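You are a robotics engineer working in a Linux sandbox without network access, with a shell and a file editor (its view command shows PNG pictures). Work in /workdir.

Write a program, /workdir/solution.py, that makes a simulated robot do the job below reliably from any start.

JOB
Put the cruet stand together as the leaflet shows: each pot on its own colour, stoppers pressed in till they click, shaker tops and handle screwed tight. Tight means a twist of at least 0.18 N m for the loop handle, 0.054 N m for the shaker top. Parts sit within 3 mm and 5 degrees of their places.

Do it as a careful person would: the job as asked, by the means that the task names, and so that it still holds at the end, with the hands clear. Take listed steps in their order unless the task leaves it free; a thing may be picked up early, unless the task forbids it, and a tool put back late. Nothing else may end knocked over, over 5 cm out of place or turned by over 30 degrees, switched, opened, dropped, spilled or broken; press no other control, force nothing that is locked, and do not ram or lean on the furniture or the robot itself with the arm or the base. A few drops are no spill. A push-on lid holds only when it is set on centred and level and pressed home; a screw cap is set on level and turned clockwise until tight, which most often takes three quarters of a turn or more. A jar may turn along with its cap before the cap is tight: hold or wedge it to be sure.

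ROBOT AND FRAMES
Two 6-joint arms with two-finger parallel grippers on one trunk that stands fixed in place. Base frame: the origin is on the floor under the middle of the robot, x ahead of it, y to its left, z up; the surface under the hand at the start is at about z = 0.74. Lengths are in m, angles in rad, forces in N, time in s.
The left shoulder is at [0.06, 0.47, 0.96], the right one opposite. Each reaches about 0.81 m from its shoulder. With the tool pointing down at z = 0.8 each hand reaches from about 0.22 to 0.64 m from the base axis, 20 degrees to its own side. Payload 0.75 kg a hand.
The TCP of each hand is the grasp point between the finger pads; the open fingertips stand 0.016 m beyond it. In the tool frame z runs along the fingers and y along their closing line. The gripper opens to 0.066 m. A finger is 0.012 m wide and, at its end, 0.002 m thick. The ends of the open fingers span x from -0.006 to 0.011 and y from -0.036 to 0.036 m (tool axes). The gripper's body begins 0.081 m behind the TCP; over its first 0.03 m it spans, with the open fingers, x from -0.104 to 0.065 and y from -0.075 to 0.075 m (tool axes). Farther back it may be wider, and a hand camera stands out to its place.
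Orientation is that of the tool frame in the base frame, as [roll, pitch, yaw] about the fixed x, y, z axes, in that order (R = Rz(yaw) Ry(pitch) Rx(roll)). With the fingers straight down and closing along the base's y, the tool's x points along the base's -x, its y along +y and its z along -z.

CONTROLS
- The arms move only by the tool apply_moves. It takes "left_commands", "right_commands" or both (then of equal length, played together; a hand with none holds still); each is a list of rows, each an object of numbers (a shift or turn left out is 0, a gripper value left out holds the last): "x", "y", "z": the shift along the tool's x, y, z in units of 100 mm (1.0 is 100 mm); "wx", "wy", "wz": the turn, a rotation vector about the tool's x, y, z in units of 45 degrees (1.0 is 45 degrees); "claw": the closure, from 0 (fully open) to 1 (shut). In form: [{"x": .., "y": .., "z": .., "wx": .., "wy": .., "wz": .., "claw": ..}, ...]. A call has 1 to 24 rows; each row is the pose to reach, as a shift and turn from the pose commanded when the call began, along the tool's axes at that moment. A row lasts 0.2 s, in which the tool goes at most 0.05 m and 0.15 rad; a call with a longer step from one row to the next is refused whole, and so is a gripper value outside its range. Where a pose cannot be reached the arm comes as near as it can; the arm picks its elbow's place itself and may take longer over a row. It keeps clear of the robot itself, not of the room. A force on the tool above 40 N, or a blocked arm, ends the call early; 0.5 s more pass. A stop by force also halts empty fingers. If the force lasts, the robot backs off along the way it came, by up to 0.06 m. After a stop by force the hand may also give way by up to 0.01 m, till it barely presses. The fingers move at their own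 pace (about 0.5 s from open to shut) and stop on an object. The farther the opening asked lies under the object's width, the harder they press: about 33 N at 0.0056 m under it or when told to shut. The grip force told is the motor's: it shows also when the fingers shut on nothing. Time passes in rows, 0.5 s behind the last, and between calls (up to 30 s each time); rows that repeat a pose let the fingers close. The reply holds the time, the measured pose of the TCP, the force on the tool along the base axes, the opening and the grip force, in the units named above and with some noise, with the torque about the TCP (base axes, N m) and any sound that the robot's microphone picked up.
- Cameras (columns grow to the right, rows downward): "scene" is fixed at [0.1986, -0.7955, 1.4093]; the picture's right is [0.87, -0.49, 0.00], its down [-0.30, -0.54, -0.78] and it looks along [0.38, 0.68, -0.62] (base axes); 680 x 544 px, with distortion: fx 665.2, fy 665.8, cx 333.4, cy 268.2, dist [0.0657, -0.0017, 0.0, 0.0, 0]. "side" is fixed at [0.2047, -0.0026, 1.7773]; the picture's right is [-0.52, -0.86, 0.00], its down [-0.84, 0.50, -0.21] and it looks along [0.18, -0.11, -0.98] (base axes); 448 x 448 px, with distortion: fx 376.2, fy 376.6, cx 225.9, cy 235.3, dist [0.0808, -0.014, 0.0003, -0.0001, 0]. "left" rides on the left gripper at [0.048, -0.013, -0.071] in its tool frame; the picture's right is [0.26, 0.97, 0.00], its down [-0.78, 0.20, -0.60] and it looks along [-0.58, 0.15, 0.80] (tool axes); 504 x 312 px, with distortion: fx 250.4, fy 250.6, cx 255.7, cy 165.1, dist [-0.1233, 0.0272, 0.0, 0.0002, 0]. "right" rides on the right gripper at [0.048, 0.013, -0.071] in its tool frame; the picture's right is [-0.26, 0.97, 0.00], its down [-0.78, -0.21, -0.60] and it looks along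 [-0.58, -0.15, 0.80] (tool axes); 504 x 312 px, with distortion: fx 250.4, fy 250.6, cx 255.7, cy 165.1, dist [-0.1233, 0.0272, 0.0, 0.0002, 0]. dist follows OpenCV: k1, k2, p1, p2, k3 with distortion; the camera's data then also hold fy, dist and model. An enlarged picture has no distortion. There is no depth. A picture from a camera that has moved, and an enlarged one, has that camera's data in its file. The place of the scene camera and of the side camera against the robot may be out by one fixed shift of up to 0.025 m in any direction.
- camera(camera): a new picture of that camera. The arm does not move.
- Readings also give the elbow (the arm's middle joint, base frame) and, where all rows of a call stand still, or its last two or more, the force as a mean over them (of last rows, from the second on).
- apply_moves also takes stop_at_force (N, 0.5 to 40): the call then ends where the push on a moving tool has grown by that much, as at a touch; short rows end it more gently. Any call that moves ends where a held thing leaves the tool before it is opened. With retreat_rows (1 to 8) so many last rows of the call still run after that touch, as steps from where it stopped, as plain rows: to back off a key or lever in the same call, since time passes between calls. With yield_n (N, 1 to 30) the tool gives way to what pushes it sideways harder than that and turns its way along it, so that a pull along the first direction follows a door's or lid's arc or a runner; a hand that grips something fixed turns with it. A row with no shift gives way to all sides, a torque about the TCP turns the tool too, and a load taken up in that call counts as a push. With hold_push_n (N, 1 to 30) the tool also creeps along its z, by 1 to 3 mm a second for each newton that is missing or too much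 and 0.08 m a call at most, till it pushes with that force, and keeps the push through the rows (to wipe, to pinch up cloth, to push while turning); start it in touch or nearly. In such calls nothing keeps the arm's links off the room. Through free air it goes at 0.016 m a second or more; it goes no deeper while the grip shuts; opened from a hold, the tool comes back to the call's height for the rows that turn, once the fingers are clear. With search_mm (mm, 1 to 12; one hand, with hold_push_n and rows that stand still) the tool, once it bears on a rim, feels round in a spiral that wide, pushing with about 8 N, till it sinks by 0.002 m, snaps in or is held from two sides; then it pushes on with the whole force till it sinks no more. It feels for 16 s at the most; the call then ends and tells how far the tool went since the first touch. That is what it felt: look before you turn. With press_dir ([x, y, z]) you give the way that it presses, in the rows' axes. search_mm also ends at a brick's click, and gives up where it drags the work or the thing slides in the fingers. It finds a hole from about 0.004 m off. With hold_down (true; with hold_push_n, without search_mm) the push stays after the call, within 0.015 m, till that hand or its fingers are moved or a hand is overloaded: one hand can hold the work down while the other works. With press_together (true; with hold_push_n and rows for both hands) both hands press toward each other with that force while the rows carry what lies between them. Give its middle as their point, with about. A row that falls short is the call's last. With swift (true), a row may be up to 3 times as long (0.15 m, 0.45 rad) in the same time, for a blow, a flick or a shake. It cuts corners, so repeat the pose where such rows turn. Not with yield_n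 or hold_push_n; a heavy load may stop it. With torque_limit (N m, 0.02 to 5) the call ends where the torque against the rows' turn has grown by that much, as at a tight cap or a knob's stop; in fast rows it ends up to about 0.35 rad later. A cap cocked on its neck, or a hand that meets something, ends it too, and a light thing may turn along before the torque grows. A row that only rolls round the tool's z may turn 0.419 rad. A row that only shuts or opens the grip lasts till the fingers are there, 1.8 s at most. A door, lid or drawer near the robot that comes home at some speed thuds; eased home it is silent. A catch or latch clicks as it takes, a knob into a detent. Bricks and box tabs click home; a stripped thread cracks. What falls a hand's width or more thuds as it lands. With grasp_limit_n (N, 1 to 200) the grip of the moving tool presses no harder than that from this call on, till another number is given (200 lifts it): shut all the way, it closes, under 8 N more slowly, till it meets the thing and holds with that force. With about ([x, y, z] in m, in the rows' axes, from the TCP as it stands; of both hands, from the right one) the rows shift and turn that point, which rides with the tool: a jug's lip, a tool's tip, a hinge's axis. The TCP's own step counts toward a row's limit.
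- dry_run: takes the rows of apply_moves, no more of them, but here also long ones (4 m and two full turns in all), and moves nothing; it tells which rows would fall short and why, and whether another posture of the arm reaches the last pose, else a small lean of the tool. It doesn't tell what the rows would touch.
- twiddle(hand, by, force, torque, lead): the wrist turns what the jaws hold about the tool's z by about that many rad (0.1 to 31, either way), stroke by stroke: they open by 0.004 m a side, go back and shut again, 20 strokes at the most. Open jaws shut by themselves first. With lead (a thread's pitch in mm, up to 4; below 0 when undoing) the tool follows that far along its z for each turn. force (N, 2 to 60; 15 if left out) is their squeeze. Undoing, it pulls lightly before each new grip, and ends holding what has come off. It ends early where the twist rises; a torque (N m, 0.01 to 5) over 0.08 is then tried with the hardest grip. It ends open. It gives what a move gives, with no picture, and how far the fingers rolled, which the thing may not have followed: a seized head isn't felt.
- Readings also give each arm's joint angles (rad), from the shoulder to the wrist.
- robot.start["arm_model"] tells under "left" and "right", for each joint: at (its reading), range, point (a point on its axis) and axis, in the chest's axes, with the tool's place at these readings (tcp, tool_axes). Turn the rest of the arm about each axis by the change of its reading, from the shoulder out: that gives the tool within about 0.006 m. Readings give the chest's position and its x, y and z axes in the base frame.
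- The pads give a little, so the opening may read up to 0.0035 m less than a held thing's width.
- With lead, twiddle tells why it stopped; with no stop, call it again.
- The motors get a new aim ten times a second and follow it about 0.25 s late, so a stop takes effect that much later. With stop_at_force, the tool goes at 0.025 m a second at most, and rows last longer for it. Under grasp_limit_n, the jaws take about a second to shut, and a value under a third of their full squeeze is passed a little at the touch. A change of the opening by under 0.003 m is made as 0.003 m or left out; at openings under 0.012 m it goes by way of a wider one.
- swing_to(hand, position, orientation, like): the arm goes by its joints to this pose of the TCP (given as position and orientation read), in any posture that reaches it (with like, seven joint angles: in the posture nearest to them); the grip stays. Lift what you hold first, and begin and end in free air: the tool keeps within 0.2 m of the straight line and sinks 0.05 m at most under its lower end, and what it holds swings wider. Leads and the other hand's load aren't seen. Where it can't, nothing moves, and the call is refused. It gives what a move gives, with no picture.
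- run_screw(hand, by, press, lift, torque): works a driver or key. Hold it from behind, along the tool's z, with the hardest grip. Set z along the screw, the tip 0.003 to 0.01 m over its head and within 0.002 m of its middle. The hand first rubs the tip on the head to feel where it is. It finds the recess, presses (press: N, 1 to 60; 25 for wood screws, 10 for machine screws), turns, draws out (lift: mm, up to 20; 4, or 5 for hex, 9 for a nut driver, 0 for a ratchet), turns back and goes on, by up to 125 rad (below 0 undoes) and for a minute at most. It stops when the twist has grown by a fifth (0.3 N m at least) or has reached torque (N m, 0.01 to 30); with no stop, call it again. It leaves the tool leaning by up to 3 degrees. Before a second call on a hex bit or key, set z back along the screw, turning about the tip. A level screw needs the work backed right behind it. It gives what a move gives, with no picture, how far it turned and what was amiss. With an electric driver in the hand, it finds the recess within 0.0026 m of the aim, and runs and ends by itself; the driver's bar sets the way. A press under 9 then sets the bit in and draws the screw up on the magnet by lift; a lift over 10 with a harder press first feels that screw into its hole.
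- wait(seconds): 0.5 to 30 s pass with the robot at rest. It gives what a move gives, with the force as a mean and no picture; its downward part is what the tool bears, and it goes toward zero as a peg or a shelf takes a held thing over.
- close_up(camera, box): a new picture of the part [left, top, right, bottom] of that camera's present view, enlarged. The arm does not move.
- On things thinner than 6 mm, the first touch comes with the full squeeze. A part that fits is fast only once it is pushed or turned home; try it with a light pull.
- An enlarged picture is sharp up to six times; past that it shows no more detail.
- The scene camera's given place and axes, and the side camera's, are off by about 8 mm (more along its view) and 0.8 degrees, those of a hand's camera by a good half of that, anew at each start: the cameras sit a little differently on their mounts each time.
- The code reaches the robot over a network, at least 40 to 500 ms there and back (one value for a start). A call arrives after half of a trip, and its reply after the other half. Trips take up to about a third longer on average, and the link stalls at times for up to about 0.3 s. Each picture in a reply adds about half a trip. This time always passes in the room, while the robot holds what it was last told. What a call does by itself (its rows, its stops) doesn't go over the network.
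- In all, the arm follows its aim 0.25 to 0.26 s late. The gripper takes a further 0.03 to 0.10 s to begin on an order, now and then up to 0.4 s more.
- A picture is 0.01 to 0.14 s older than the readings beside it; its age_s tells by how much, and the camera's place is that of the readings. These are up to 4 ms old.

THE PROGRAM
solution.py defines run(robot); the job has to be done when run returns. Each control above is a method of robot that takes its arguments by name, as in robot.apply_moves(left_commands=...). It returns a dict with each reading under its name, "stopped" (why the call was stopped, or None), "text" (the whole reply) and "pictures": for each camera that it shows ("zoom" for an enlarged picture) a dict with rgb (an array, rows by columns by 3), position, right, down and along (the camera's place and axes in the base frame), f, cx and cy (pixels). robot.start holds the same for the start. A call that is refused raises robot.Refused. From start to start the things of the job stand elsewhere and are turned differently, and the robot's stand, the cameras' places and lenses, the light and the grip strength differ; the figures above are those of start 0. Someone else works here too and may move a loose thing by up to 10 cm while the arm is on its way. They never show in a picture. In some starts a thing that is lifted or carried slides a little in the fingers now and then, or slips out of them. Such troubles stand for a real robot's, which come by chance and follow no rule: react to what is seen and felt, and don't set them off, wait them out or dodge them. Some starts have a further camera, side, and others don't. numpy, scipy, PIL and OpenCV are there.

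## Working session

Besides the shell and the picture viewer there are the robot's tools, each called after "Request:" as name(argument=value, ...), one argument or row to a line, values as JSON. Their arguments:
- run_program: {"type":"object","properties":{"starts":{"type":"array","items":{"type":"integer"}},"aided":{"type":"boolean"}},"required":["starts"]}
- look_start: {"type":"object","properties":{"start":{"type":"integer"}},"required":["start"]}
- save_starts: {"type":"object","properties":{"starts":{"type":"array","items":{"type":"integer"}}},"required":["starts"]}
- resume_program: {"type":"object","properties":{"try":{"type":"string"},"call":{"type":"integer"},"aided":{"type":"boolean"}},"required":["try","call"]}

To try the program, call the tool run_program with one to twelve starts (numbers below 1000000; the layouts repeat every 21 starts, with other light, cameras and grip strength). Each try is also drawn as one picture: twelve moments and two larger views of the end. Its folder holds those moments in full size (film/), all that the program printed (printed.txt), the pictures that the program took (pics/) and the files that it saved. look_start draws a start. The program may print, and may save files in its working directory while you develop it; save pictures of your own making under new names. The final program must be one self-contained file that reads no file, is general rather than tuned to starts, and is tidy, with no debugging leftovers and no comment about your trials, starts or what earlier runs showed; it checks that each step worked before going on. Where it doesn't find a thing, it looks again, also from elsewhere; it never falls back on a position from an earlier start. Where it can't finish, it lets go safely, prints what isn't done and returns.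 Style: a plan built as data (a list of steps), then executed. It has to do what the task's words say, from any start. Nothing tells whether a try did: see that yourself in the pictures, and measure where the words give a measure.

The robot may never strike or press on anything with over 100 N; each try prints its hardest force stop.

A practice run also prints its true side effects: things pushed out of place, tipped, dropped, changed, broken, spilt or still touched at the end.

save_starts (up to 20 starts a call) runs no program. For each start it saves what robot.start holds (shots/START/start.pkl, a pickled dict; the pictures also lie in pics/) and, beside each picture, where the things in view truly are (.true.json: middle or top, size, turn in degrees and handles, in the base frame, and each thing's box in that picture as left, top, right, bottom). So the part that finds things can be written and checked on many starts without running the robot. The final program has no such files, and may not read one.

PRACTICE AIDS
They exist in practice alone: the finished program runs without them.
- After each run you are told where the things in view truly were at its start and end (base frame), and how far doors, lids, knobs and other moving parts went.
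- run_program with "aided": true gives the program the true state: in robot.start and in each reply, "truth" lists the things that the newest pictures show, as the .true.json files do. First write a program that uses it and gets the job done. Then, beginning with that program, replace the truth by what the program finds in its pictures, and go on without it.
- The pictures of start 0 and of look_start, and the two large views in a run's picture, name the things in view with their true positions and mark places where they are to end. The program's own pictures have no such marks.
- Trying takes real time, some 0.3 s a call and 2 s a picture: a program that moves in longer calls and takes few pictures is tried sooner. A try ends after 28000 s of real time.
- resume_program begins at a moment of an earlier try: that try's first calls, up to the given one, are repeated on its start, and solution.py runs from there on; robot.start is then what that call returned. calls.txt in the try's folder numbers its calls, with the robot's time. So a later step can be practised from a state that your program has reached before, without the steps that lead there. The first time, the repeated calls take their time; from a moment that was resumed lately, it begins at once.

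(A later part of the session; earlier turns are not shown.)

```bash
cd /workdir; cat src/h_job.py
```

```text
from g_hands import *

# ------------------------------------------------------------------- the job

POTS = ('oil cruet', 'vinegar cruet', 'sauce cruet', 'salt shaker', 'pepper shaker', 'crock')
# What each part sits on, what guides it in, the height of its foot there and the length of its way in, in mm.
SEATS = {'collar': ('base', 'base', 12, 62), 'gallery': ('base', 'base', 42, 32),
         **{name: ('base', 'gallery', 12, 37.5) for name in POTS},
         **{sort + ' stopper': (sort + ' cruet', sort + ' cruet', 98, 10) for sort in ('oil', 'vinegar', 'sauce')},
         'first top': ('salt shaker', 'salt shaker', 58, 3), 'second top': ('pepper shaker', 'pepper shaker', 58, 3),
         'liner': ('crock', 'crock', 10, 42), 'lid': ('liner', 'liner', 44.6, 6.4), 'handle': ('base', 'base', 68, 6)}
# The TCP's height over the part's foot when it is tight and when it is just set on, the shut and the open gap,
# how far the part sinks and in how many turns, the push on it, the twist that the wrist has to feel (well over the
# one asked for), over how many of its steps, and how far it turns on past the thread's end. A shaker then slips
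# round in its well, with a twist that mere rubbing can feign; the handle comes to a hard stop.
Thread = collections.namedtuple('Thread', 'heights width gap sink turns push twist steps overrun')
THREADS = {'top': Thread((21 * MM, 17 * MM), 34.5 * MM, 44 * MM, 5.4 * MM, 1.5, 14, 1.6 * 0.054, 7, 100 * DEG),
           'handle': Thread((147 * MM, 147 * MM), 7 * MM, OPEN, 6 * MM, 4, 6, 1.85 * 0.18, 1, -np.inf)}
WRIST_STEP = 15 * DEG
BASE_RADIUS = 0.0855
TRIES = 7

PLAN = [('find', 'base'), ('station', 'base'),
        ('fit', 'collar'),
        ('fit', 'gallery'), ('align', 'gallery'),
        ('fit', 'oil cruet'), ('fit', 'vinegar cruet'), ('fit', 'sauce cruet'),
        ('fit', 'oil stopper'), ('click', 'oil stopper'),
        ('fit', 'vinegar stopper'), ('click', 'vinegar stopper'),
        ('fit', 'sauce stopper'), ('click', 'sauce stopper'),
        ('fit', 'salt shaker'), ('fit', 'pepper shaker'),
        ('fit', 'first top'), ('screw', 'first top'), ('fit', 'second top'), ('screw', 'second top'),
        ('fit', 'crock'), ('fit', 'liner'), ('fit', 'lid'),
        ('fit', 'handle'), ('screw', 'handle'),
        ('check', 'lid')]


def lane_gap(start, ends, points):
    """How near the points come to the base's rim as it slides from start to each of the ends."""
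    way, points = (ends - start)[:, None, :2], (points - start)[:, :2]
    share = np.clip((points * way).sum(-1) / ((way * way).sum(-1) + 1e-9), 0, 1)
    return np.linalg.norm(points - share[..., None] * way, axis=2).min(1) - BASE_RADIUS


def sits(thing, T, aside=4.5 * MM):
    off = (T - thing.seat)[:3, 3]
    log('sits', thing.name, off * 1e3, '%.1f' % (lean(T) / DEG))
    loose = 1.7 if thing.kind in THREADS else 1
    return np.linalg.norm(off[:2]) < aside and abs(off[2] + 0.5 * MM) < loose * 4 * MM and lean(T) < loose * 4.5 * DEG


class Job(Hands):
    """The steps of the plan. Each one does nothing where its work is done, and raises Trouble where it fails."""

    def __init__(self, robot):
        super().__init__(robot)
        self.surveyed, self.clue = False, None
        for name, (host, guide, height, entry) in SEATS.items():
            thing = self.things[name]
            well = around(WELLS.index(thing.colour)) if name in POTS else 0
            thing.host, thing.guide = self.things[host], self.things[guide]
            thing.socket, thing.entry = (well + height * EZ) * MM, entry * MM

    def find(self, _):
        """Find the base and all the parts."""
        if not self.surveyed:
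            self.survey()
            self.surveyed = True

    def station(self, base):
        """Slide the base to where an upright hand reaches all that has to be screwed."""
        for _ in range(16):
            start = base.pose[:3, 3]
            if self.things['collar'].fitted or self.reach(start[None], [0])[0] > 0.2:
                return
            goal, blockers = self.berth()
            if blockers:
                lane = [pillar(place, BASE_RADIUS + 0.005) for place in np.linspace(start, goal, 10)]
                self.make_room(blockers[0], lane)
                self.fetch(blockers[0], None, lane)
            else:
                self.drag(goal)
        raise Trouble('the base does not come within reach')

    def reach(self, places, turns):
        """How easily an upright hand gets over the shakers and the handle, with the base at each of the places."""
        points = [self.things[name].socket + 0.11 * EZ for name in ('salt shaker', 'pepper shaker')] + [0.23 * EZ]
        yaws = heading(self.base.pose[:3, 0]) + np.array(turns)
        points = carry(pose(places[:, None], yaws[:, None] * EZ), np.array(points))
        eases = [ease(arm.solve(tool_pose(points, heading(points - arm.shoulder)))) for arm in self.arms]
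        return np.max(eases, 0).min((1, 2))

    def berth(self):
        """The best place for the base, and the things that stand in the way there."""
        start, places = self.base.pose[:3, 3], self.table(0.08)
        farther = np.max([np.linalg.norm((places - arm.shoulder)[:, :2], axis=1) for arm in self.arms], 0)
        cost = (3 * np.linalg.norm(places - start, axis=1) + 12 * np.maximum(farther - 0.62, 0)
                + 400 * np.maximum(0.32 - self.reach(places, (-0.4, 0, 0.4)), 0))
        blocked = {}
        for thing in self.standing(self.base):
            gap = lane_gap(start, places, thing.skin)
            blocked[thing] = gap < min(0.012, lane_gap(start, start[None], thing.skin)[0] - MM)
            bother = {'rest': np.inf, 'gallery': 3, 'handle': 2}.get(thing.kind, 1.2) + 100 * thing.stuck
            cost += np.where(blocked[thing], bother, 0.5 * np.exp(-np.abs(gap) / 0.015))
        if not np.isfinite(cost).any():
            raise Trouble('there is no room for the base')
        best = cost.argmin()
        log('berth', start, places[best], 'cost %.1f' % cost[best], [thing.name for thing in blocked if blocked[thing][best]])
        return places[best], [thing for thing in blocked if blocked[thing][best]]

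    def drag(self, goal):
        """Pull the base along the table by its post; it is too heavy to be lifted."""
        base = self.base
        shifts = pose(np.linspace(0, 1, 5)[:, None] * (goal - base.pose[:3, 3]))
        cost = np.max([self.handling(base, shift @ base.pose, 0.012) for shift in shifts], 0)
        grasp = self.choose(base, cost + 3 * GRASPS['base'].awkward)
        log('drag cost %.1f' % cost.min())
        arm = grasp.arm
        if self.take(base, grasp):
            aim = end = pose((goal - base.pose[:3, 3]) * (1, 1, 0) + 3 * MM * EZ) @ arm.tool
            for attempt in range(5):
                stopped = arm.line(aim, step=0.006, pressed=attempt > 0, rest=3)
                short = (end - arm.tool)[:3, 3] * (1, 1, 0)
                log('  drag', (end - arm.tool)[:3, 3] * 1e3, arm.force, arm.gap * 1e3)
                if stopped or np.linalg.norm(short) < 4 * MM:
                    break
                if np.linalg.norm(short + (aim - end)[:3, 3]) < 0.025:
                    aim = pose(short) @ aim
            self.free_base(arm)

    def free_base(self, arm):
        base, arm.load = self.base, None
        base.pose = level(arm.tool @ arm.hold, base.shape)
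        arm.relax()
        arm.jaws(0.024)
        arm.line(self.backed_off(arm, arm.tool))
        self.find_base()

    def fit(self, thing):
        """Put a part into its place, and see that it sits there."""
        if thing.fitted:
            return
        self.make_room(thing)
        arm = self.fetch(thing, thing.seat)
        snaps = arm.snaps
        seat, left = self.insert(arm)
        fit = self.let_go(arm, seat)
        thing.fast = thing.kind == 'stopper' and arm.snaps > snaps
        T = fit.pose if seen(thing, fit.support) else seat
        if not (thing.fast or left < 3.5 * MM and seen(thing, fit.support) and sits(thing, T)):
            T = self.check(thing, 4.5 * MM)
        thing.pose, thing.fitted = plumb(T, grip_point(thing), seat[2, 3]), True

    def check(self, thing, aside=0.015):
        """See from two sides that a part sits level and all the way down; returns its pose."""
        T, support = self.inspect(thing, (0, 6 * MM))
        if not seen(thing, support):
            raise Lost(thing)
        if not sits(thing, T, aside):
            thing.pose, thing.fitted = T, False
            raise Trouble('the %s does not sit in its place' % thing.name)
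        return T

    def align(self, gallery):
        """Turn the gallery on the post till its rings stand over their wells."""
        if any(self.things[name].fitted for name in POTS):
            return
        gallery.pose = self.facing(gallery)
        for _ in range(6):
            angle = gap_between(gallery.pose, gallery.seat)[5]
            log('align', angle / DEG)
            if abs(angle) < 1.5 * DEG:
                return
            start = self.handling(gallery, gallery.pose, 0.012) + 3 * GRASPS['gallery'].awkward
            for share in (1, 0.5, 0.25):
                turns = spin(EZ, np.linspace(0, share * angle, 5)[1:])
                cost = start + np.max([self.handling(gallery, gallery.pose @ turn, 0.006) for turn in turns], 0)
                if cost.min() < 8:
                    break
            grasp = self.choose(gallery, cost)
            arm, goal = grasp.arm, gallery.pose @ turns[-1]
            if self.take(gallery, grasp):
                angle = gap_between(gallery.pose, goal)[5]
                turns = spin(EZ, np.linspace(0, angle, int(abs(angle) / 0.1) + 2)[1:])
                arm.follow(arm.solve(gallery.pose @ turns @ np.linalg.inv(gallery.pose) @ arm.tool), 0.01)
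                fit = self.let_go(arm, gallery.pose @ spin(EZ, gap_between(gallery.pose, arm.tool @ arm.hold)[5]))
                if not seen(gallery, fit.support):
                    raise Lost(gallery)
                gallery.pose = plumb(fit.pose, grip_point(gallery), gallery.seat[2, 3])
        raise Trouble('the gallery does not line up with the wells')

    def click(self, stopper):
        """Press a stopper home with the shut fingertips, harder and harder till it is heard to snap in."""
        if stopper.fast:
            return
        if self.failures:
            stopper.pose = plumb(self.check(stopper), grip_point(stopper), stopper.pose[2, 3])
        tilts = np.arange(-30, 31, 10)[:, None] * DEG
        crown = stopper.pose[:3, 3] + 2 * stopper.shape.middle
        tools = tool_pose(crown, AZIMUTHS, tilts) @ pose((-2 * MM, 0, -FINGERTIPS))
        cost = np.array([burden(arm, tools, 0, self.space(stopper)) + (tilts / 0.2) ** 2 for arm in self.arms])
        if not np.isfinite(cost).any():
            raise Trouble('no hand gets over the %s' % stopper.name)
        side, way, azimuth = cheapest(cost)
        arm, goal = self.arms[side], tools[way, azimuth]
        self.attempt = goal
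        self.make_way(arm)
        arm.jaws(0)
        self.go(arm, arm.solve(raised(goal, 0.025)))
        snaps = arm.snaps
        arm.line(raised(goal, 0.008))
        arm.settle(raised(goal, 0.005), FINGERTIPS * EZ, 1.2 * MM, 2)
        arm.line(raised(goal, -0.002), step=0.004)
        for newtons in range(8, 50, 5):
            stopped = arm.press(goal, newtons)
            log('  press', newtons, gap_between(goal, arm.tool) / np.repeat([MM, DEG], 3), arm.force)
            if arm.snaps > snaps or stopped or np.linalg.norm((goal - arm.tool)[:3, 3]) > 8 * MM:
                break
        arm.relax()
        arm.line(raised(goal, 0.03))
        stopper.fast = arm.snaps > snaps
        if not stopper.fast:
            raise Trouble('the %s has not clicked' % stopper.name)

    def sweep(self, thing, point):
        """The arm, and the longest run of its joint angles, in which the open hand can turn round the thing."""
        tools, runs = tool_pose(point, np.arange(72) * 5 * DEG), []
        for arm in self.arms:
            qs = arm.solve(tools)
            free = np.isfinite(burden(arm, tools, THREADS[thing.kind].gap + 2 * MM, self.space(thing), 0.015))
            order = qs[:, 5].argsort()
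            labels, count = ndimage.label((free & (np.abs(qs[:, 5]) < 2.6))[order])
            runs += [(arm, qs[order][labels == k + 1]) for k in range(count)]
        if not any(len(qs) > 6 for _, qs in runs):
            raise Trouble('no hand has room to turn the %s' % thing.name)
        return max(runs, key=lambda run: len(run[1]) + 10 * min(ease(run[1]).max(), 0.4))

    def screw(self, thing):
        """Turn a part clockwise, stroke by stroke, till the wrist feels the twist and the part is seen to be down."""
        if thing.fast:
            return
        thread = THREADS[thing.kind]
        bottom = thing.seat[2, 3] - thread.sink
        arm, qs = self.sweep(thing, np.append(thing.pose[:2, 3], bottom + thread.heights[0]))
        centre, (low, high) = arm.place(qs[0] * (1, 1, 1, 1, 1, 0)), qs[[0, -1], 5]
        log('sweep', arm.side, qs[0] / DEG, high / DEG)
        self.make_way(arm)
        arm.jaws(thread.gap)
        self.go_over(arm, arm.place(qs[0]))
        fit = self.measure(arm, thing, (2, 2, 1.5), (1.5, 1.5, 6), 8 * MM)
        if seen(thing, fit.support - 0.08):
            thing.pose = plumb(fit.pose, grip_point(thing), thing.pose[2, 3])
            centre[:2, 3] = thing.pose[:2, 3]
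        idle, twists, lead = arm.idle_twist(), [], thread.sink / thread.turns / (2 * np.pi)
        due = (thing.pose[2, 3] - bottom) / lead + thread.overrun
        for _ in range(int((thread.turns + 3) * 2 * np.pi / min(high - low, np.pi))):
            start, foot = low, thing.pose[2, 3]
            if thing.kind == 'handle':
                start += (heading(centre[:3, 1]) - heading(thing.pose[:3, 0]) - low) % np.pi
            height = foot + np.interp(foot - bottom, (0, thread.sink), thread.heights)
            goal = raised(centre, height - centre[2, 3]) @ spin(EZ, start)
            arm.roll(start - arm.q[5], 0.4)
            if not twists:
                arm.line(raised(goal, 0.018))
                arm.settle(raised(goal, 0.018), 0.01 * EZ, 1.5 * MM, 2)
            arm.line(goal, step=0.008)
            arm.settle(goal, 0.01 * EZ, 1.2 * MM)
            tight = self.stroke(arm, thing, high, start + due, idle, twists)
            due, foot = due - (arm.q[5] - start), foot - (arm.q[5] - start) * lead
            thing.pose = pose((*thing.pose[:2, 3], max(foot, bottom)), heading(arm.tool[:3, 1]) * EZ)
            if tight:
                break
        arm.lift(0.03)
        thing.pose = plumb(thing.pose, np.zeros(3), bottom)
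        T, support = self.inspect(thing, (0, thread.sink))
        if not seen(thing, support):
            raise Lost(thing)
        proud = (T[2, 3] - bottom) / thread.sink
        thing.fast, thing.fitted = tight and proud < 0.6, proud < 1.15
        thing.pose = plumb(T, grip_point(thing), bottom + np.clip(proud, 0, 1) * thread.sink) if thing.fitted else T
        if not thing.fast:
            raise Trouble('the %s is not screwed tight' % thing.name)

    def stroke(self, arm, thing, end, due, idle, twists):
        """Grip, bear down and turn the wrist to end; returns whether the part has become tight.

        Short of the angle due, it takes double the twist to show that."""
        thread, goal, tight, push = THREADS[thing.kind], arm.tool, False, 0
        arm.jaws(0)
        gripped = abs(arm.gap - thread.width) < 3.5 * MM
        while gripped and arm.force[2] < thread.push - 2 and push < thread.push + 6:
            push += min(thread.push - arm.force[2], 8)
            arm.press(goal, push)
        first = len(twists); log('stroke gap %.1f push %.1f' % (arm.gap * 1e3, push), (arm.tool - goal)[:3, 3] * 1e3, arm.force)  # dev
        while gripped and not tight and arm.q[5] < end - 4 * DEG:
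            gripped = not arm.roll(min(end - arm.q[5], WRIST_STEP), 0.1)
            twists.append(arm.twist - idle)
            tight = sum(twists[-thread.steps:]) / thread.steps > thread.twist * (1 if arm.q[5] > due else 2)
        log('   idle %.2f' % idle, np.array(twists[first:]), (arm.tool - goal)[:3, 3] * 1e3, arm.force, 'gap %.1f' % (arm.gap * 1e3))
        arm.relax()
        arm.jaws(thread.gap)
        if not gripped:
            arm.lift(0.03)
            raise Lost(thing)
        return tight

    def recover(self, trouble):
        """Get the hands free, and find again what has gone astray."""
        for arm in self.arms:
            arm.relax()
            if arm.load is self.base:
                self.free_base(arm)
            elif arm.load and arm.load.fitted:
                self.let_go(arm, arm.load.pose)
            elif arm.load:
                arm.jaws(0)
                self.put_away(arm)
            else:
                arm.jaws(arm.gap + 0.006)
        if isinstance(trouble, Lost):
            self.relocate(trouble.thing)

    def relocate(self, thing):
        """Find the stand anew if the thing is part of it; a thing that is not seen there is marked as missing."""
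        if thing is self.base or thing.fitted:
            self.find_base()
        if thing.fitted:
            T, support = self.inspect(thing)
            if lean(T) > 1:
                thing.pose, thing.fitted = T, False
                return
            if seen(thing, support):
                thing.pose = plumb(T, grip_point(thing), thing.pose[2, 3])
            if seen(thing, support) or any(other.fitted and other.guide is thing for other in self.standing()):
                return
        if thing is not self.base:
            self.clue = pose(thing.middle, EZ * heading(thing.pose[:3, 0]))
            thing.pose, thing.fitted, thing.fast, thing.strayed = None, False, False, True

    def seek(self, thing):
        """Find a missing thing: in its own place if it was lost near there, or else on the table."""
        placed = thing.host and (thing.host.fitted or thing.host is self.base)
        if placed and np.linalg.norm((thing.seat - self.clue)[:2, 3]) < 0.04:
            thing.pose, found = pose((thing.seat - self.clue)[:3, 3]) @ self.clue, None
            try:
                T, support = self.inspect(thing, (0, 6 * MM))
                found = T if seen(thing, support - 0.12) else None
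            finally:
                thing.pose = found
            if found is not None and sits(thing, T):
                thing.pose, thing.fitted = plumb(T, grip_point(thing), thing.seat[2, 3]), True
        self.search([self.clue[:3, 3]], fallen=True)
        self.widen()

    def carry_out(self, plan):
        """Work through the steps, going over the earlier ones after each trouble; returns what is left, and why."""
        reached, trouble = 0, None
        while self.failures < TRIES:
            try:
                if trouble:
                    self.recover(trouble)
                if self.surveyed and self.missing():
                    self.seek(self.missing()[0])
                for index, (action, name) in enumerate(plan):
                    if index > reached:
                        reached, self.failures, self.shunned = index, 0, []
                        log('==', action, name); self.checkpoint()  # dev
                    getattr(self, action)(self.things[name])
                return [], None
            except Exception as error:
                log('TROUBLE', repr(error), '' if isinstance(error, Trouble) else __import__('traceback').format_exc())
                print('At "%s %s": %s.' % (*plan[reached], error))
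                trouble, self.failures = error, self.failures + 1
                self.shunned.append(self.attempt)
        return plan[reached:], trouble

    def checkpoint(self): pass  # dev

    def withdraw(self):
        """Put down what is held, and bring both hands clear."""
        for action, target in [(self.recover, None)] + [(self.park, arm) for arm in self.arms]:
            try:
                action(target)
            except Exception as error:
                print('While withdrawing:', error)


def run(robot):
    job = Job(robot)
    left, trouble = job.carry_out(PLAN)
    job.withdraw()
    if left:
        print('Stopped, because %s. Not done: %s.' % (trouble, ', '.join('%s %s' % step for step in left)))
    else:
        print('The cruet stand is put together.')
```

```bash
cd /workdir; cat src/g_hands.py
```

```text
from f_scout import *

# ------------------------------------------------------------------ handling

# Height at which each kind is gripped and its width there, in mm.
GRIP = {'base': (35, 8), 'collar': (20, 20), 'gallery': (16.5, 21), 'cruet': (100, 22), 'stopper': (25.5, 20),
        'shaker': (47.5, 36), 'top': (9.5, 36), 'crock': (47.5, 36), 'liner': (50, 36), 'lid': (20.5, 14),
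        'handle': (80, 13)}
# Height, width, roll and tilts of further grips, good enough to get a thing out of a tight or a far spot.
ACROSS, REACHING = [tilt for tilt in range(-130, 131, 10) if abs(tilt) >= 50], (-70, -60, -50, 50, 60, 70)
ENDWISE = {kind: [(length / 2, length, roll, [90]) for roll in (90, -90)]
           for kind, length in dict(collar=30, stopper=35, crock=52, liner=51, top=20, lid=27).items()}
MAKESHIFTS = {'base': [], 'gallery': [(*GRIP['gallery'], 0, REACHING)], 'top': [(*GRIP['top'], 0, ACROSS)],
              'collar': [(25, 20, 0, REACHING), (12, 20, 0, ACROSS)],
              'cruet': [(*GRIP['cruet'], 0, REACHING), (60, 42, 0, ACROSS), (25, 42, 0, ACROSS)],
              'stopper': [(*GRIP['stopper'], 0, ACROSS), (13, 21, 0, ACROSS)],
              'shaker': [(57, 28.6, 0, REACHING), (35, 36, 0, ACROSS), (12, 36, 0, ACROSS)],
              'crock': [(*GRIP['crock'], 0, REACHING), (30, 36, 0, ACROSS), (10, 36, 0, ACROSS)],
              'liner': [(*GRIP['liner'], 0, REACHING), (28, 28.2, 0, ACROSS), (10, 28.2, 0, ACROSS)],
              'lid': [(*GRIP['lid'], 0, REACHING), (7.6, 36.2, 0, range(-170, 181, 10))],
              'handle': [(*GRIP['handle'], 0, ACROSS), (55, 15, 0, ACROSS), (LOOP_HEIGHT, 50, 0, ACROSS)]}
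# Sideways offsets at which a part is offered to its place, in rounds of four with a fresh look before each.
PROBES = np.vstack([[(0, 0, 0)] + [around(i, radius) for i in range(first, 6, 2)]
                    for radius in (2.2, 3.5) for first in (0, 1)]) * MM
FINGERTIPS = 0.016
# Where a thing passes from one hand to the other.
MEETING = (0.36, 0, 1.03)
# The support from which a fit is taken without trying others.
GOOD = 0.72
Grasp = collections.namedtuple('Grasp', 'arm tool point width')


def grip_point(thing):
    return GRIP[thing.kind][0] * MM * EZ


def seen(thing, support):
    """Whether a fit can be believed; the outline of a small thing more easily finds some edges by chance."""
    return support > (0.3 if thing.shape.radius > 0.06 else 0.42)


class Grasps:
    """The tool poses in which a kind can be gripped, in its own frame, by way and by azimuth round its axis."""

    def __init__(self, kind):
        ways = [(*GRIP[kind], 0, tilt, depth, True) for tilt in range(-170, 181, 10) for depth in (7, 3.5)]
        ways += [(*grip, tilt, depth, False) for *grip, tilts in MAKESHIFTS[kind] + ENDWISE.get(kind, [])
                 for tilt in tilts for depth in (5, 0.5)]
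        heights, widths, rolls, tilts, depths, final = (np.array(column) for column in zip(*ways))
        self.points, self.widths = heights[:, None] * MM * EZ, widths * MM
        self.tools = (tool_pose(self.points[:, None], AZIMUTHS, tilts[:, None] * DEG, rolls[:, None] * DEG)
                      @ pose((-1.2 * MM, 0, -FINGERTIPS) + depths[:, None, None] * MM * EZ))
        self.usable = np.array([room(carry(tools, hand_skin(width + 2 * MM)[0]), 0, SHAPES[kind].solids, 2 * MM)
                                for tools, width in zip(self.tools, self.widths)]) > -0.5 * MM
        # Grips that are shallow, slanted, or leave the camera looking along the table, are less exact.
        grazing = np.clip((np.abs(tilts + 35) - 40) / 25, 0, 1.7)
        self.awkward = ((7 - depths) / 4 + (tilts / 70) ** 2 + grazing ** 2 + ~final)[:, None]
        # With the camera underneath, it cannot see the place that the part is to go to.
        self.unfit = np.where(final, (tilts > 35) * (25 if kind == 'handle' else 6), np.inf)[:, None]


GRASPS = {kind: Grasps(kind) for kind in GRIP}


def skew(tools):
    """What it costs that the fingers do not shut on a level line; infinite where they are far off it or point up."""
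    slope = np.abs(tools[..., 2, 1])
    return np.where((tools[..., 2, 2] < 0.05) & (slope < 0.62), (slope > 0.2) * (5 + 10 * slope ** 2), np.inf)


def cheapest(cost):
    return np.unravel_index(cost.argmin(), cost.shape)


def apart(A, B, shape):
    """How far any part of the shape moves between two poses."""
    return np.linalg.norm(carry(A, shape.core) - carry(B, shape.core), axis=-1).max()


def settled(T, shape):
    """T, or the pose at rest on the table if that is as good as the same."""
    flat = level(T, shape)
    return flat if apart(flat, T, shape) < 2.5 * MM else T


def pillar(place, radius):
    return rod((*(1000 * place[:2]), 0), (*(1000 * place[:2]), 1000), 1000 * radius)


def toward(T, other, distance):
    return pose(distance * unit((other - T)[:3, 3])) @ T


class Hands(Scout):
    """Picking things up and putting them down."""

    def handling(self, thing, T, opening, rise=0.03, without=()):
        """What it costs each arm to have its fingers round the thing at T, by way and azimuth."""
        grasps = GRASPS[thing.kind]
        tools, space = T @ grasps.tools, self.space(thing, *without)
        cost = np.full((2,) + grasps.usable.shape, np.inf)
        for width in set(grasps.widths):
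            usable = grasps.usable & np.isfinite(skew(tools)) & (grasps.widths == width)[:, None]
            for k, arm in enumerate(self.arms):
                cost[k][usable] = burden(arm, tools[usable], width + opening, space, rise)
        return cost + skew(tools)

    def choose(self, thing, cost):
        grasps, (side, way, azimuth) = GRASPS[thing.kind], cheapest(cost)
        thing.stuck = np.isinf(cost.min())
        if thing.stuck:
            raise Trouble('no hand can take the %s and move it as it has to be moved' % thing.name)
        return Grasp(self.arms[side], grasps.tools[way, azimuth], grasps.points[way], grasps.widths[way])

    def stops(self, thing, near, keep_out=()):
        """For each way that the thing can rest, poses on free parts of the table, the nearest ones first."""
        rests = sorted(thing.shape.rests(), key=lambda rest: abs(lean(rest) - lean(thing.pose)))
        if thing.kind == 'lid' and lean(thing.pose) > 1.3:
            # Let go on its rim at one of these angles, the lid falls back upright.
            rests += [thing.shape.leaning(angle * DEG) for angle in (40, 60)]
        for rest in [rest for rest in rests if lies(rest) or thing.kind not in LYING]:
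            x, y, _ = np.abs(carry(rest, thing.shape.points)).T
            radius = y.max() if lies(rest) else np.hypot(x, y).max()
            turns = np.arange(8) * np.pi / 4 if lies(rest) else np.array([heading(thing.pose[:3, 0])])
            places, chosen = self.table(radius), []
            frames = pose(places[:, None], turns[:, None] * EZ)
            posts = carry(frames, block(np.linspace(-1e3, 1e3, 4) * (x.max() - radius), (0,), (5, 25)))
            free = room(posts, radius, np.vstack([self.solids(thing), *keep_out]), radius + 0.05)
            free[outside(self.field, posts).max(-1) > -radius] = 0
            cost = np.where(free.max(1) > 0.012, np.linalg.norm(places - near, axis=1) - 3 * free.max(1), np.inf)
            while len(chosen) < 8 and np.isfinite(cost).any():
                chosen.append(cost.argmin())
                cost[np.linalg.norm(places - places[chosen[-1]], axis=1) < 0.055] = np.inf
            yield frames[chosen][free[chosen] > 0.012] @ rest

    def plan(self, thing, goal, keep_out=()):
        """The first leg of the cheapest way to the goal: its grasp, and the stop on the table, if any.

        With no goal, the thing only has to get out of the way."""
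        grasps = GRASPS[thing.kind]

        def leg(picks, puts, keyed=False):
            return picks + (puts if keyed else puts.min(2, keepdims=True)) + grasps.awkward

        start = self.handling(thing, thing.pose, 0.008)
        if goal is None:
            end, best, near = np.zeros(start.shape), start + np.inf, thing.middle
        else:
            end = self.handling(thing, goal, 0.006, thing.entry + 0.02) + grasps.unfit
            near = (0.38, 0.3 * goal[1, 3], TABLE)
            best = np.minimum(leg(start, end) + 1.5 * (thing.kind == 'gallery'), leg(start, end, True))
        log('plan', thing.name, 'direct %.1f' % best.min(), 'pick %.1f put %.1f' % (start.min(), end.min()))
        stop = None
        if best.min() > 6.5 and np.isfinite(start).any() and np.isfinite(end).any():
            for stops in self.stops(thing, near, keep_out):
                for T in stops:
                    there = self.handling(thing, T, 0.012)
                    onward = min(leg(there, end).min(), 20 + 5 * lean(T))
                    cost = leg(start, there, thing.kind == 'handle') + 3.5 + onward
                    if cost.min() < best.min():
                        best, stop = cost, T
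                if best.min() < 15:
                    break
            log('  staged %.1f' % best.min(), stop is not None and stop[:3, 3])
        return self.choose(thing, best), stop

    def match(self, view, thing, poses, doubt, reach):
        """The thing's best fit in a picture, within reach of one of these poses; the first one is the likeliest."""
        others, fits = self.others(view.arm, thing), []
        for shape in guises(thing):
            for T in [poses[0]] + [T for _, T in slide(view, shape, poses, doubt, reach, others)[:4 + len(poses) // 4]]:
                rough = Fit(view, shape, T, doubt, others, reach=2.5 * MM)
                fits.append(Fit(view, shape, rough.pose, doubt, others, T, MM))
                fits[-1].shape = shape  # dev
        fullest = max(fit.share for fit in fits) + 0.01
        return max(fits, key=lambda fit: fit.support * (fit.share / fullest) ** 0.5)

    def measure(self, arm, thing, shifts, turns, farthest=0.018):
        """Fit a thing in a close picture, looking farther afield if it is not just where it should be."""
        view, middle, T = self.photo(arm, thing.skin, 0.01), pose(thing.middle), thing.pose
        doubt = leeway(T, middle, shifts, turns)
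        fit = self.match(view, thing, [T], doubt, min(6 * MM, farthest))
        if fit.support < GOOD:
            yaws = np.zeros(1) if thing.shape.round and not lies(T) else np.arange(-18, 19, 3) * DEG
            far = self.match(view, thing, [T, *(middle @ spin(EZ, yaws) @ np.linalg.inv(middle) @ T)], doubt, farthest)
            log('    far %.2f after %.2f' % (far.support, fit.support))
            if far.support > fit.support + 0.08:
                fit = far
        fit.pose, fit.support = self.vetted([view], thing, fit.pose, fit.support)
        self.note(view, thing, fit.pose, fit.shape, prior=T, how='measure', sup=fit.support, share=fit.share, args=(shifts, turns))  # dev
        log('measure', thing.name, 'sup %.2f share %.2f' % (fit.support, fit.share), 'P' * fit.shape.shiny, (carry(fit.pose, thing.shape.middle[None])[0] - thing.middle) * 1e3, gap_between(thing.pose, fit.pose)[3:] / DEG)
        return fit

    def review(self, arm, point, *skip):
        """Make sure that the loose things in sight round this point are still where they were."""
        view = self.wide(arm)
        seen = []  # dev
        for thing in self.standing(*skip):
            if not thing.fitted and np.linalg.norm(thing.middle - point) < 0.13 + thing.shape.radius:
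                doubt = leeway(thing.pose, pose(thing.middle), (3, 3, 1), (1, 1, 3))
                if view.clear(view.project(thing.skin)).mean() > 0.6:
                    fit = self.match(view, thing, [thing.pose], doubt, 5 * MM)
                    seen.append('%s %.2f/%.1f' % (thing.name, fit.support, fit.share))  # dev
                    if fit.share > 0.6 and fit.support < 0.17:
                        self.note(view, thing, fit.pose, fit.shape); log('review', *seen)  # dev
                        raise Lost(thing)
        log('review', *seen)

    def backed_off(self, arm, tool):
        """The tool drawn back along its fingers, or more steeply where something stands behind it."""
        ways = np.array([length * unit(steep * EZ - tool[:3, 2]) for steep, length in
                         ((0, 0.06), (0, 0.042), (0.5, 0.06), (0.5, 0.042), (0, 0.025), (2, 0.06), (9, 0.03))])
        tools = pose(ways[:, None] * np.array([0.2, 0.4, 0.7, 1])[:, None]) @ tool
        skin, keep = hand_skin(arm.gap)
        clearance = room(carry(tools, skin), keep, self.solids()).min(1)
        clearance -= 0.1 * (room(carry(tools[:, -1], skin), keep, ROBOT) < 0)
        clearance -= 0.1 * (ease(arm.solve(tools[:, -1])) < -0.03)
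        return tools[(clearance >= min(-MM, clearance.max())).argmax(), -1]

    def take(self, thing, grasp):
        """Look at the thing from close by and shut the fingers on it; returns whether that grasp was still open."""
        def opening():
            gaps = grasp.width + np.array([16, 12, 8]) * MM
            costs = np.array([burden(arm, (thing.pose @ grasp.tool)[None], gap, self.space(thing))[0] for gap in gaps])
            return gaps[(costs + (0, 0.5, 1.2)).argmin()] if np.isfinite(costs).any() else None

        arm, lying, expected = grasp.arm, lies(thing.pose), thing.pose
        self.attempt = expected @ grasp.tool
        self.make_way(arm)
        arm.jaws(opening() or grasp.width + 0.008)
        self.go(arm, arm.solve(self.backed_off(arm, self.attempt)))
        fit = self.measure(arm, thing, (3, 3, 1 if lying else 0.7), (2, 2, 6) if lying else (0.3, 0.3, 2))
        if not seen(thing, fit.support):
            raise Lost(thing)
        thing.pose = settled(fit.pose, thing.shape)
        self.review(arm, thing.middle, thing)
        gap, tool = opening(), thing.pose @ grasp.tool @ pose(-arm.pads)
        if gap is None or apart(expected, thing.pose, thing.shape) > 0.012:
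            log('  grasp closed')
            return False
        if abs(gap - arm.gap) > 3 * MM:
            arm.jaws(gap)
        near = toward(tool, self.backed_off(arm, tool), 0.016)
        arm.line(near)
        miss = arm.settle(near, 0.01 * EZ, 2 * MM, 2)
        if np.linalg.norm(miss) < 7 * MM:
            arm.line(tool, step=0.01)
            miss = (tool - arm.tool)[:3, 3]
        if np.linalg.norm(miss) < 8 * MM:
            miss = arm.settle(tool, 0.01 * EZ, 1.2 * MM, 2)
        if np.linalg.norm(miss * (1, 1, 0.75)) > 4 * MM:
            log('miss', miss * 1e3, arm.force)
            arm.line(self.backed_off(arm, arm.tool))
            raise Trouble('the fingers do not get round the %s' % thing.name)
        arm.jaws(0)
        hold = np.linalg.inv(arm.tool) @ thing.pose
        point = carry(hold, grasp.point[None])[0]
        log('take', thing.name, arm.side, 'miss', miss * 1e3, 'gap %.1f of %.0f' % (arm.gap * 1e3, gap * 1e3), 'at', point * 1e3, 'tilt %.0f' % (180 - lean(grasp.tool) / DEG), 'q', (arm.q / DEG).round(), arm.force)
        if not -4.5 * MM < arm.gap - grasp.width < 2 * MM:
            arm.jaws(gap)
            arm.line(self.backed_off(arm, arm.tool))
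            raise Lost(thing)
        # The pads centre the thing between them and lay its axis along their faces, or square to them.
        axis = hold[:3, 2]
        laid = unit(axis * ((1, 0, 1) if abs(axis[1]) < 0.7 else EY))
        arm.pinch = point * (1, 0, 1) + arm.pads
        arm.hold = pose(arm.pinch, np.cross(axis, laid)) @ pose(-point) @ hold
        arm.load, arm.grasp, arm.source = thing, grasp, thing.pose
        return True

    def in_hand(self, arm):
        """See how the held thing sits between the fingers; it may have slid or swung."""
        thing = arm.load
        view = self.photo(arm, carry(arm.tool @ arm.hold, thing.shape.skin), 8 * MM)
        T, pinch = view.tool @ arm.hold, view.tool @ pose(arm.pinch)
        doubt = leeway(T, pinch, (1.5, 1.2, 1.5), (0.8, 2, 0.8)) + leeway(T, T, 0, (0, 0, 3))
        fit = self.match(view, thing, [T], doubt, 4 * MM)
        log('in_hand', thing.name, 'sup %.2f share %.2f' % (fit.support, fit.share), (fit.pose - T)[:3, 3] * 1e3, gap_between(T, fit.pose)[3:] / DEG)
        if fit.support < GOOD:
            swings = pinch @ spin(EY, np.arange(-32, 33, 4) * DEG) @ np.linalg.inv(pinch) @ T
            shifts = pose(np.array([0, 4, 8, 12])[:, None, None] * MM * unit(pinch[:3, 3] - view.eye))
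            slid = self.match(view, thing, [T, *(shifts @ swings).reshape(-1, 4, 4)], doubt, 0.014)
            log('    slid', 'sup %.2f share %.2f' % (slid.support, slid.share), (slid.pose - T)[:3, 3] * 1e3, gap_between(T, slid.pose)[3:] / DEG)
            if slid.support > fit.support + 0.06:
                fit = slid
        self.note(view, thing, fit.pose, fit.shape, prior=T, how='in_hand', sup=fit.support, share=fit.share)  # dev
        if seen(thing, fit.support):
            expected, found = (np.linalg.inv(view.frame) @ [T, fit.pose] @ np.linalg.inv(T) @ pinch)[:, :3, 3]
            if fit.support > 0.6:
                arm.biases.append((carry(arm.mount, found[None])[0, 1], arm.bias[1] + expected[2] - found[2]))
            arm.hold = arm.mount @ np.linalg.inv(view.frame) @ self.vetted([view], thing, fit.pose, fit.support)[0]
            log('    bias', arm.side, arm.bias * 1e3)
        thing.pose = view.tool @ arm.hold

    def turned(self, arm, seat, entry=0):
        """The seat, turned about its own axis as suits the way the thing is held; None where no turn does."""
        thing = arm.load
        angles = AZIMUTHS[::18] if thing.kind == 'handle' and lies(seat) else AZIMUTHS
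        seats = seat @ spin(EZ, angles)
        tools = raised(seats @ np.linalg.inv(arm.hold), (3 + self.failures) * MM)
        cost = burden(arm, tools, arm.grasp.width + 0.006, self.space(), entry + 0.02, 1)
        cost += np.minimum(skew(tools), 30)
        if thing.kind == 'gallery':
            cost += 1.5 * (angles > 0) + 0.3 * np.abs(wrap(angles))
        return seats[cost.argmin()] if np.isfinite(cost).any() else None

    def go_over(self, arm, tool):
        qs = arm.solve(raised(tool, np.array([0.05, 0.035, 0.02])))
        self.go(arm, qs[np.append(ease(qs[:-1]) > -0.05, True).argmax()])

    def hover(self, arm, seat, entry=0):
        """Bring the held thing over the seat and look at it; returns the turn with which it is to be set down."""
        for _ in range(3):
            hold, T = arm.hold, self.turned(arm, seat, entry)
            if T is None:
                raise Trouble('the %s cannot be set down the way it is held' % arm.load.name)
            self.attempt = T @ np.linalg.inv(hold)
            self.go_over(arm, raised(self.attempt, entry))
            self.in_hand(arm)
            if apart(hold, arm.hold, arm.load.shape) < 5 * MM:
                break
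        return np.linalg.inv(seat) @ T

    def set_down(self, arm, stop):
        thing = arm.load
        stop = stop @ self.hover(arm, stop)
        goal = stop @ np.linalg.inv(arm.hold)
        arm.line(raised(goal, 0.007))
        arm.line(raised(goal, -0.003), step=0.004)
        T = arm.tool @ arm.hold
        fit = self.let_go(arm, level(T, thing.shape) if thing.kind == 'lid' else raised(T, (stop - T)[2, 3]))
        if not seen(thing, fit.support):
            raise Lost(thing)
        thing.pose = settled(fit.pose, thing.shape)

    def let_go(self, arm, T):
        """Open the fingers on the thing at T, draw back, and fit it where it has stayed."""
        thing, arm.load = arm.load, None
        thing.pose = T
        arm.relax()
        arm.jaws(arm.grasp.width + 0.008)
        back = self.backed_off(arm, arm.tool)
        arm.line(toward(arm.tool, back, 0.012), step=0.006)
        arm.line(back)
        return self.measure(arm, thing, (3, 3, 1.5), (2, 2, 6))

    def fetch(self, thing, goal, keep_out=()):
        """Get the thing into a hand that can bring it to goal, by way of the table if need be."""
        for _ in range(6):
            if thing.kind == 'top' and lean(thing.pose) > 2.5:
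                self.turn_over(thing)
                continue
            grasp, stop = self.plan(thing, goal, keep_out)
            if self.take(thing, grasp):
                grasp.arm.lift(0.02, 0.01)
                self.draw_in(grasp.arm)
                if stop is not None:
                    self.set_down(grasp.arm, stop)
                if stop is None or goal is None:
                    return grasp.arm
        raise Trouble('the %s cannot be brought to its place' % thing.name)

    def draw_in(self, arm):
        """From the margin of the patch, rise at a slant toward its middle, so as not to carry over the table's edge."""
        shares, (skin, keep) = np.linspace(0, 1, 9), hand_skin(arm.gap)
        ways = np.array([around(i / 4, radius) + 85 * EZ for i in range(24) for radius in (55, 95)]) * MM
        tools, space = pose(ways[:, None] * shares[:, None]) @ arm.tool, self.space()
        clearance = np.minimum(room(carry(tools, skin), keep, space.solids),
                               room(carry(tools @ arm.hold, arm.load.shape.skin), 0.008, space.solids))
        free = (clearance > 0.018 * shares).all(1) & np.isfinite(burden(arm, tools[:, 1:], arm.gap, space)).all(1)
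        free &= np.abs(arm.solve(tools) - arm.q).max((1, 2)) < 0.7
        depths = np.minimum(-outside(self.field, arm.load.middle + np.vstack([ways, 0 * EZ])), 0.1)
        gains = free * (depths[:-1] - depths[-1] - 0.1 * np.linalg.norm(ways[:, :2], axis=1))
        log('draw_in', arm.load.name, 'depth %.0f gain %.0f free %d' % (depths[-1] * 1e3, gains.max() * 1e3, free.sum()), ways[gains.argmax()] * 1e3)
        if gains.max() > 0.02:
            arm.line(tools[gains.argmax(), -1], 0.03)

    def turn_over(self, thing):
        """Turn a thing that is too low to be rolled over on the table end for end, by passing it from hand to hand."""
        slants = np.pi - lean(thing.pose @ GRASPS[thing.kind].tools)
        grasp = self.choose(thing, self.handling(thing, thing.pose, 0.008) + (slants / 0.3) ** 2)
        if not self.take(thing, grasp):
            return
        giver, taker = sorted(self.arms, key=lambda arm: arm is not grasp.arm)
        places = (pose(MEETING, (np.copysign(np.pi / 2, taker.shoulder[1]), 0, 0)) @ spin(EZ, AZIMUTHS)
                  @ pose(-thing.middle) @ thing.pose)
        crosswise = heading(grasp.tool[:3, 1]) + AZIMUTHS[::18]
        tools = tool_pose(grasp.point, crosswise, np.pi - lean(thing.pose)) @ pose((-1.2 * MM, 0, 7 * MM - FINGERTIPS))
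        offers, space = places @ np.linalg.inv(giver.hold), self.space()
        cost = burden(giver, offers, OPEN, space)[:, None] + burden(taker, places[:, None] @ tools, OPEN, space)
        log('turn over', giver.side, '%.1f' % cost.min())
        if np.isinf(cost.min()):
            raise Trouble('there is no room to turn the %s over' % thing.name)
        place, way = cheapest(cost)
        giver.lift(0.02, 0.01)
        self.go(giver, giver.solve(offers[place]))
        self.in_hand(giver)
        if self.take(thing, grasp._replace(arm=taker, tool=tools[way])):
            giver.load = None
            giver.jaws(grasp.width + 0.012)
            giver.line(giver.tool @ pose(-0.07 * EZ))
        self.put_away(taker if taker.load else giver)

    def make_room(self, thing, keep_out=()):
        """Move neighbours away for as long as they keep every hand from the thing."""
        def cost(*without):
            return self.handling(thing, thing.pose, 0.008, without=without).min()

        for _ in range(3):
            near = [other for other in self.standing(thing) if other.host and not (other.fitted or other.stuck)
                    and np.linalg.norm(other.middle - thing.middle) < 0.13 + other.shape.radius]
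            if np.isfinite(cost()) or np.isinf(cost(*near)):
                return
            other = min(near, key=lambda other: (cost(other), np.linalg.norm(other.middle - thing.middle)))
            log('make room for', thing.name, other.name)
            self.fetch(other, None, [*keep_out, pillar(thing.middle, 0.07)])

    def put_away(self, arm):
        """Set the held thing back where it was taken from, or else on a free part of the table."""
        self.make_way(arm)
        thing = arm.load
        thing.pose = arm.source
        back = [arm.source] if thing.middle[2] < TABLE + thing.shape.middle[2] + 0.01 else []
        stops = back + [stop for stops in self.stops(thing, arm.source[:3, 3]) for stop in stops]
        for lift in (0, 0.008, 0.02):
            for stop in stops:
                if self.turned(arm, raised(stop, lift)) is not None:
                    return self.set_down(arm, raised(stop, lift))
        raise Trouble('there is no place to put the %s down' % thing.name)

    def peephole(self, arm, landmark, points, enough):
        """The least step aside after which neither the held thing nor anything else hides too many of the points."""
        load, others = arm.load.shape, self.others(None, landmark)
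        rings = (20, 0), (20, 25), (40, 0), (40, 25), (60, 10), (60, -45)
        steps = np.array([(0, 0, 0)] + [around(i, radius) + up * EZ for i in range(6) for radius, up in rings]) * MM
        tools, merits = pose(steps) @ arm.tool, -4 * np.linalg.norm(steps, axis=1)
        free = np.isfinite(burden(arm, tools, arm.gap, self.space(), 0))
        free &= room(carry(tools @ arm.hold, load.skin), 0, self.solids()) > 0.01
        for k in np.flatnonzero(free | ~steps.any(1)):
            lens = View(arm.first_picture, arm, arm.solve(tools[k]) - arm.offset)
            shown = lens.shows(points) & lens.unhidden(points, others + [(load, tools[k] @ arm.hold)])
            merits[k] += 0.8 * min(1, shown.mean() / enough)
        log('peephole', steps[merits.argmax()] * 1e3, '%.2f from %.2f' % (merits.max(), merits[0]))
        return steps[merits.argmax()]

    def sight(self, arm, guide):
        """Take a fresh look at what the held thing is to go onto, if this hand's camera can get it in view."""
        stand = self.things['gallery'] if self.things['gallery'].fitted else self.base
        if guide.kind in ('base', 'gallery'):
            landmark, points, enough, farthest = stand, stand.skin, 0.33, 0.018
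        else:
            mouth = guide.skin[:, 2] > guide.skin[:, 2].max() - 0.008
            landmark, points, enough, farthest = guide, guide.skin[mouth], 0.8, 0.006
        start, step = arm.q, self.peephole(arm, landmark, points, enough)
        if step.any():
            self.go(arm, arm.solve(pose(step) @ arm.tool))
        fit = self.measure(arm, landmark, (1.5, 1.5, 0.7), (0.3, 0.3, 2) if landmark is stand else 1, farthest)
        if fit.share > 0.2:
            if fit.support < 0.42 or lean(fit.pose) > 1:
                raise Lost(landmark)
            T = plumb(fit.pose, grip_point(landmark), landmark.pose[2, 3])
            if landmark is stand:
                self.shift_stand(pose((T - self.base.pose)[:3, 3] * (1, 1, 0)) @ self.base.pose)
            landmark.pose = T
        if step.any():
            self.go(arm, start)

    def insert(self, arm):
        """Lower the held thing into its place, feeling for the way in; returns its seat and how far it is above."""
        thing, bite, entered = arm.load, min(arm.load.entry, 0.008), False
        for count, probe in enumerate(PROBES):
            if entered or count % 4 == 0:
                turn = self.hover(arm, thing.seat, thing.entry)
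                self.sight(arm, thing.guide)
            aim, foot = pose(probe) @ thing.mouth @ turn @ np.linalg.inv(arm.hold), arm.hold[:3, 3]
            arm.line(raised(aim, 0.012))
            arm.settle(raised(aim, 0.01), foot, 1.5 * MM, 2)
            arm.lift((aim - arm.tool)[2, 3] + 0.004, 0.004)
            arm.settle(raised(aim, 0.003), foot, 1 * MM, 5)
            aim = raised(arm.tool, (aim - arm.tool)[2, 3])
            log('probe', probe * 1e3, 'from', (arm.tool @ arm.hold - thing.mouth)[:3, 3] * 1e3)
            entered = self.lower(arm, raised(aim, -bite), 0.4 * bite, (3,)) < max(0.6 * bite, 2.2 * MM)
            # A top that has caught its thread would draw the shaker out with it, so it is never lifted again.
            entered |= thing.kind == 'top'
            log('  at', (arm.tool @ arm.hold - thing.mouth)[:3, 3] * 1e3, arm.force)
            if entered:
                shift = (thing.seat - (thing.mouth + arm.tool @ arm.hold) / 2)[:3, 3] * (1, 1, 0)
                left = self.lower(arm, pose(shift) @ raised(aim, -thing.entry), 2.5 * MM, (8, 11, 14))
                log('  down', (arm.tool @ arm.hold - thing.seat)[:3, 3] * 1e3, arm.force)
                if left < 0.008 or thing.kind == 'top':
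                    return thing.seat @ turn, left
            arm.relax()
            arm.line(raised(aim, 0.006), step=0.008)
        raise Lost(thing.guide)

    def lower(self, arm, goal, within, pushes):
        """Go down to goal, never aiming far below the tool, and push it home; returns how far it stays above."""
        left = (arm.tool - goal)[2, 3]
        while left > 0.012:
            stopped = arm.line(raised(goal, left - 0.011), step=0.008, pressed=True)
            before, left = left, (arm.tool - goal)[2, 3]
            if stopped or before - left < 2.5 * MM:
                return left
        arm.line(raised(goal, -1.5 * MM), step=0.004, pressed=True)
        for newtons in pushes:
            if within < (arm.tool - goal)[2, 3] < 0.009:
                arm.press(goal, newtons)
                log('    push', newtons, (arm.tool - goal)[:3, 3] * 1e3, arm.force)
        return (arm.tool - goal)[2, 3]
```

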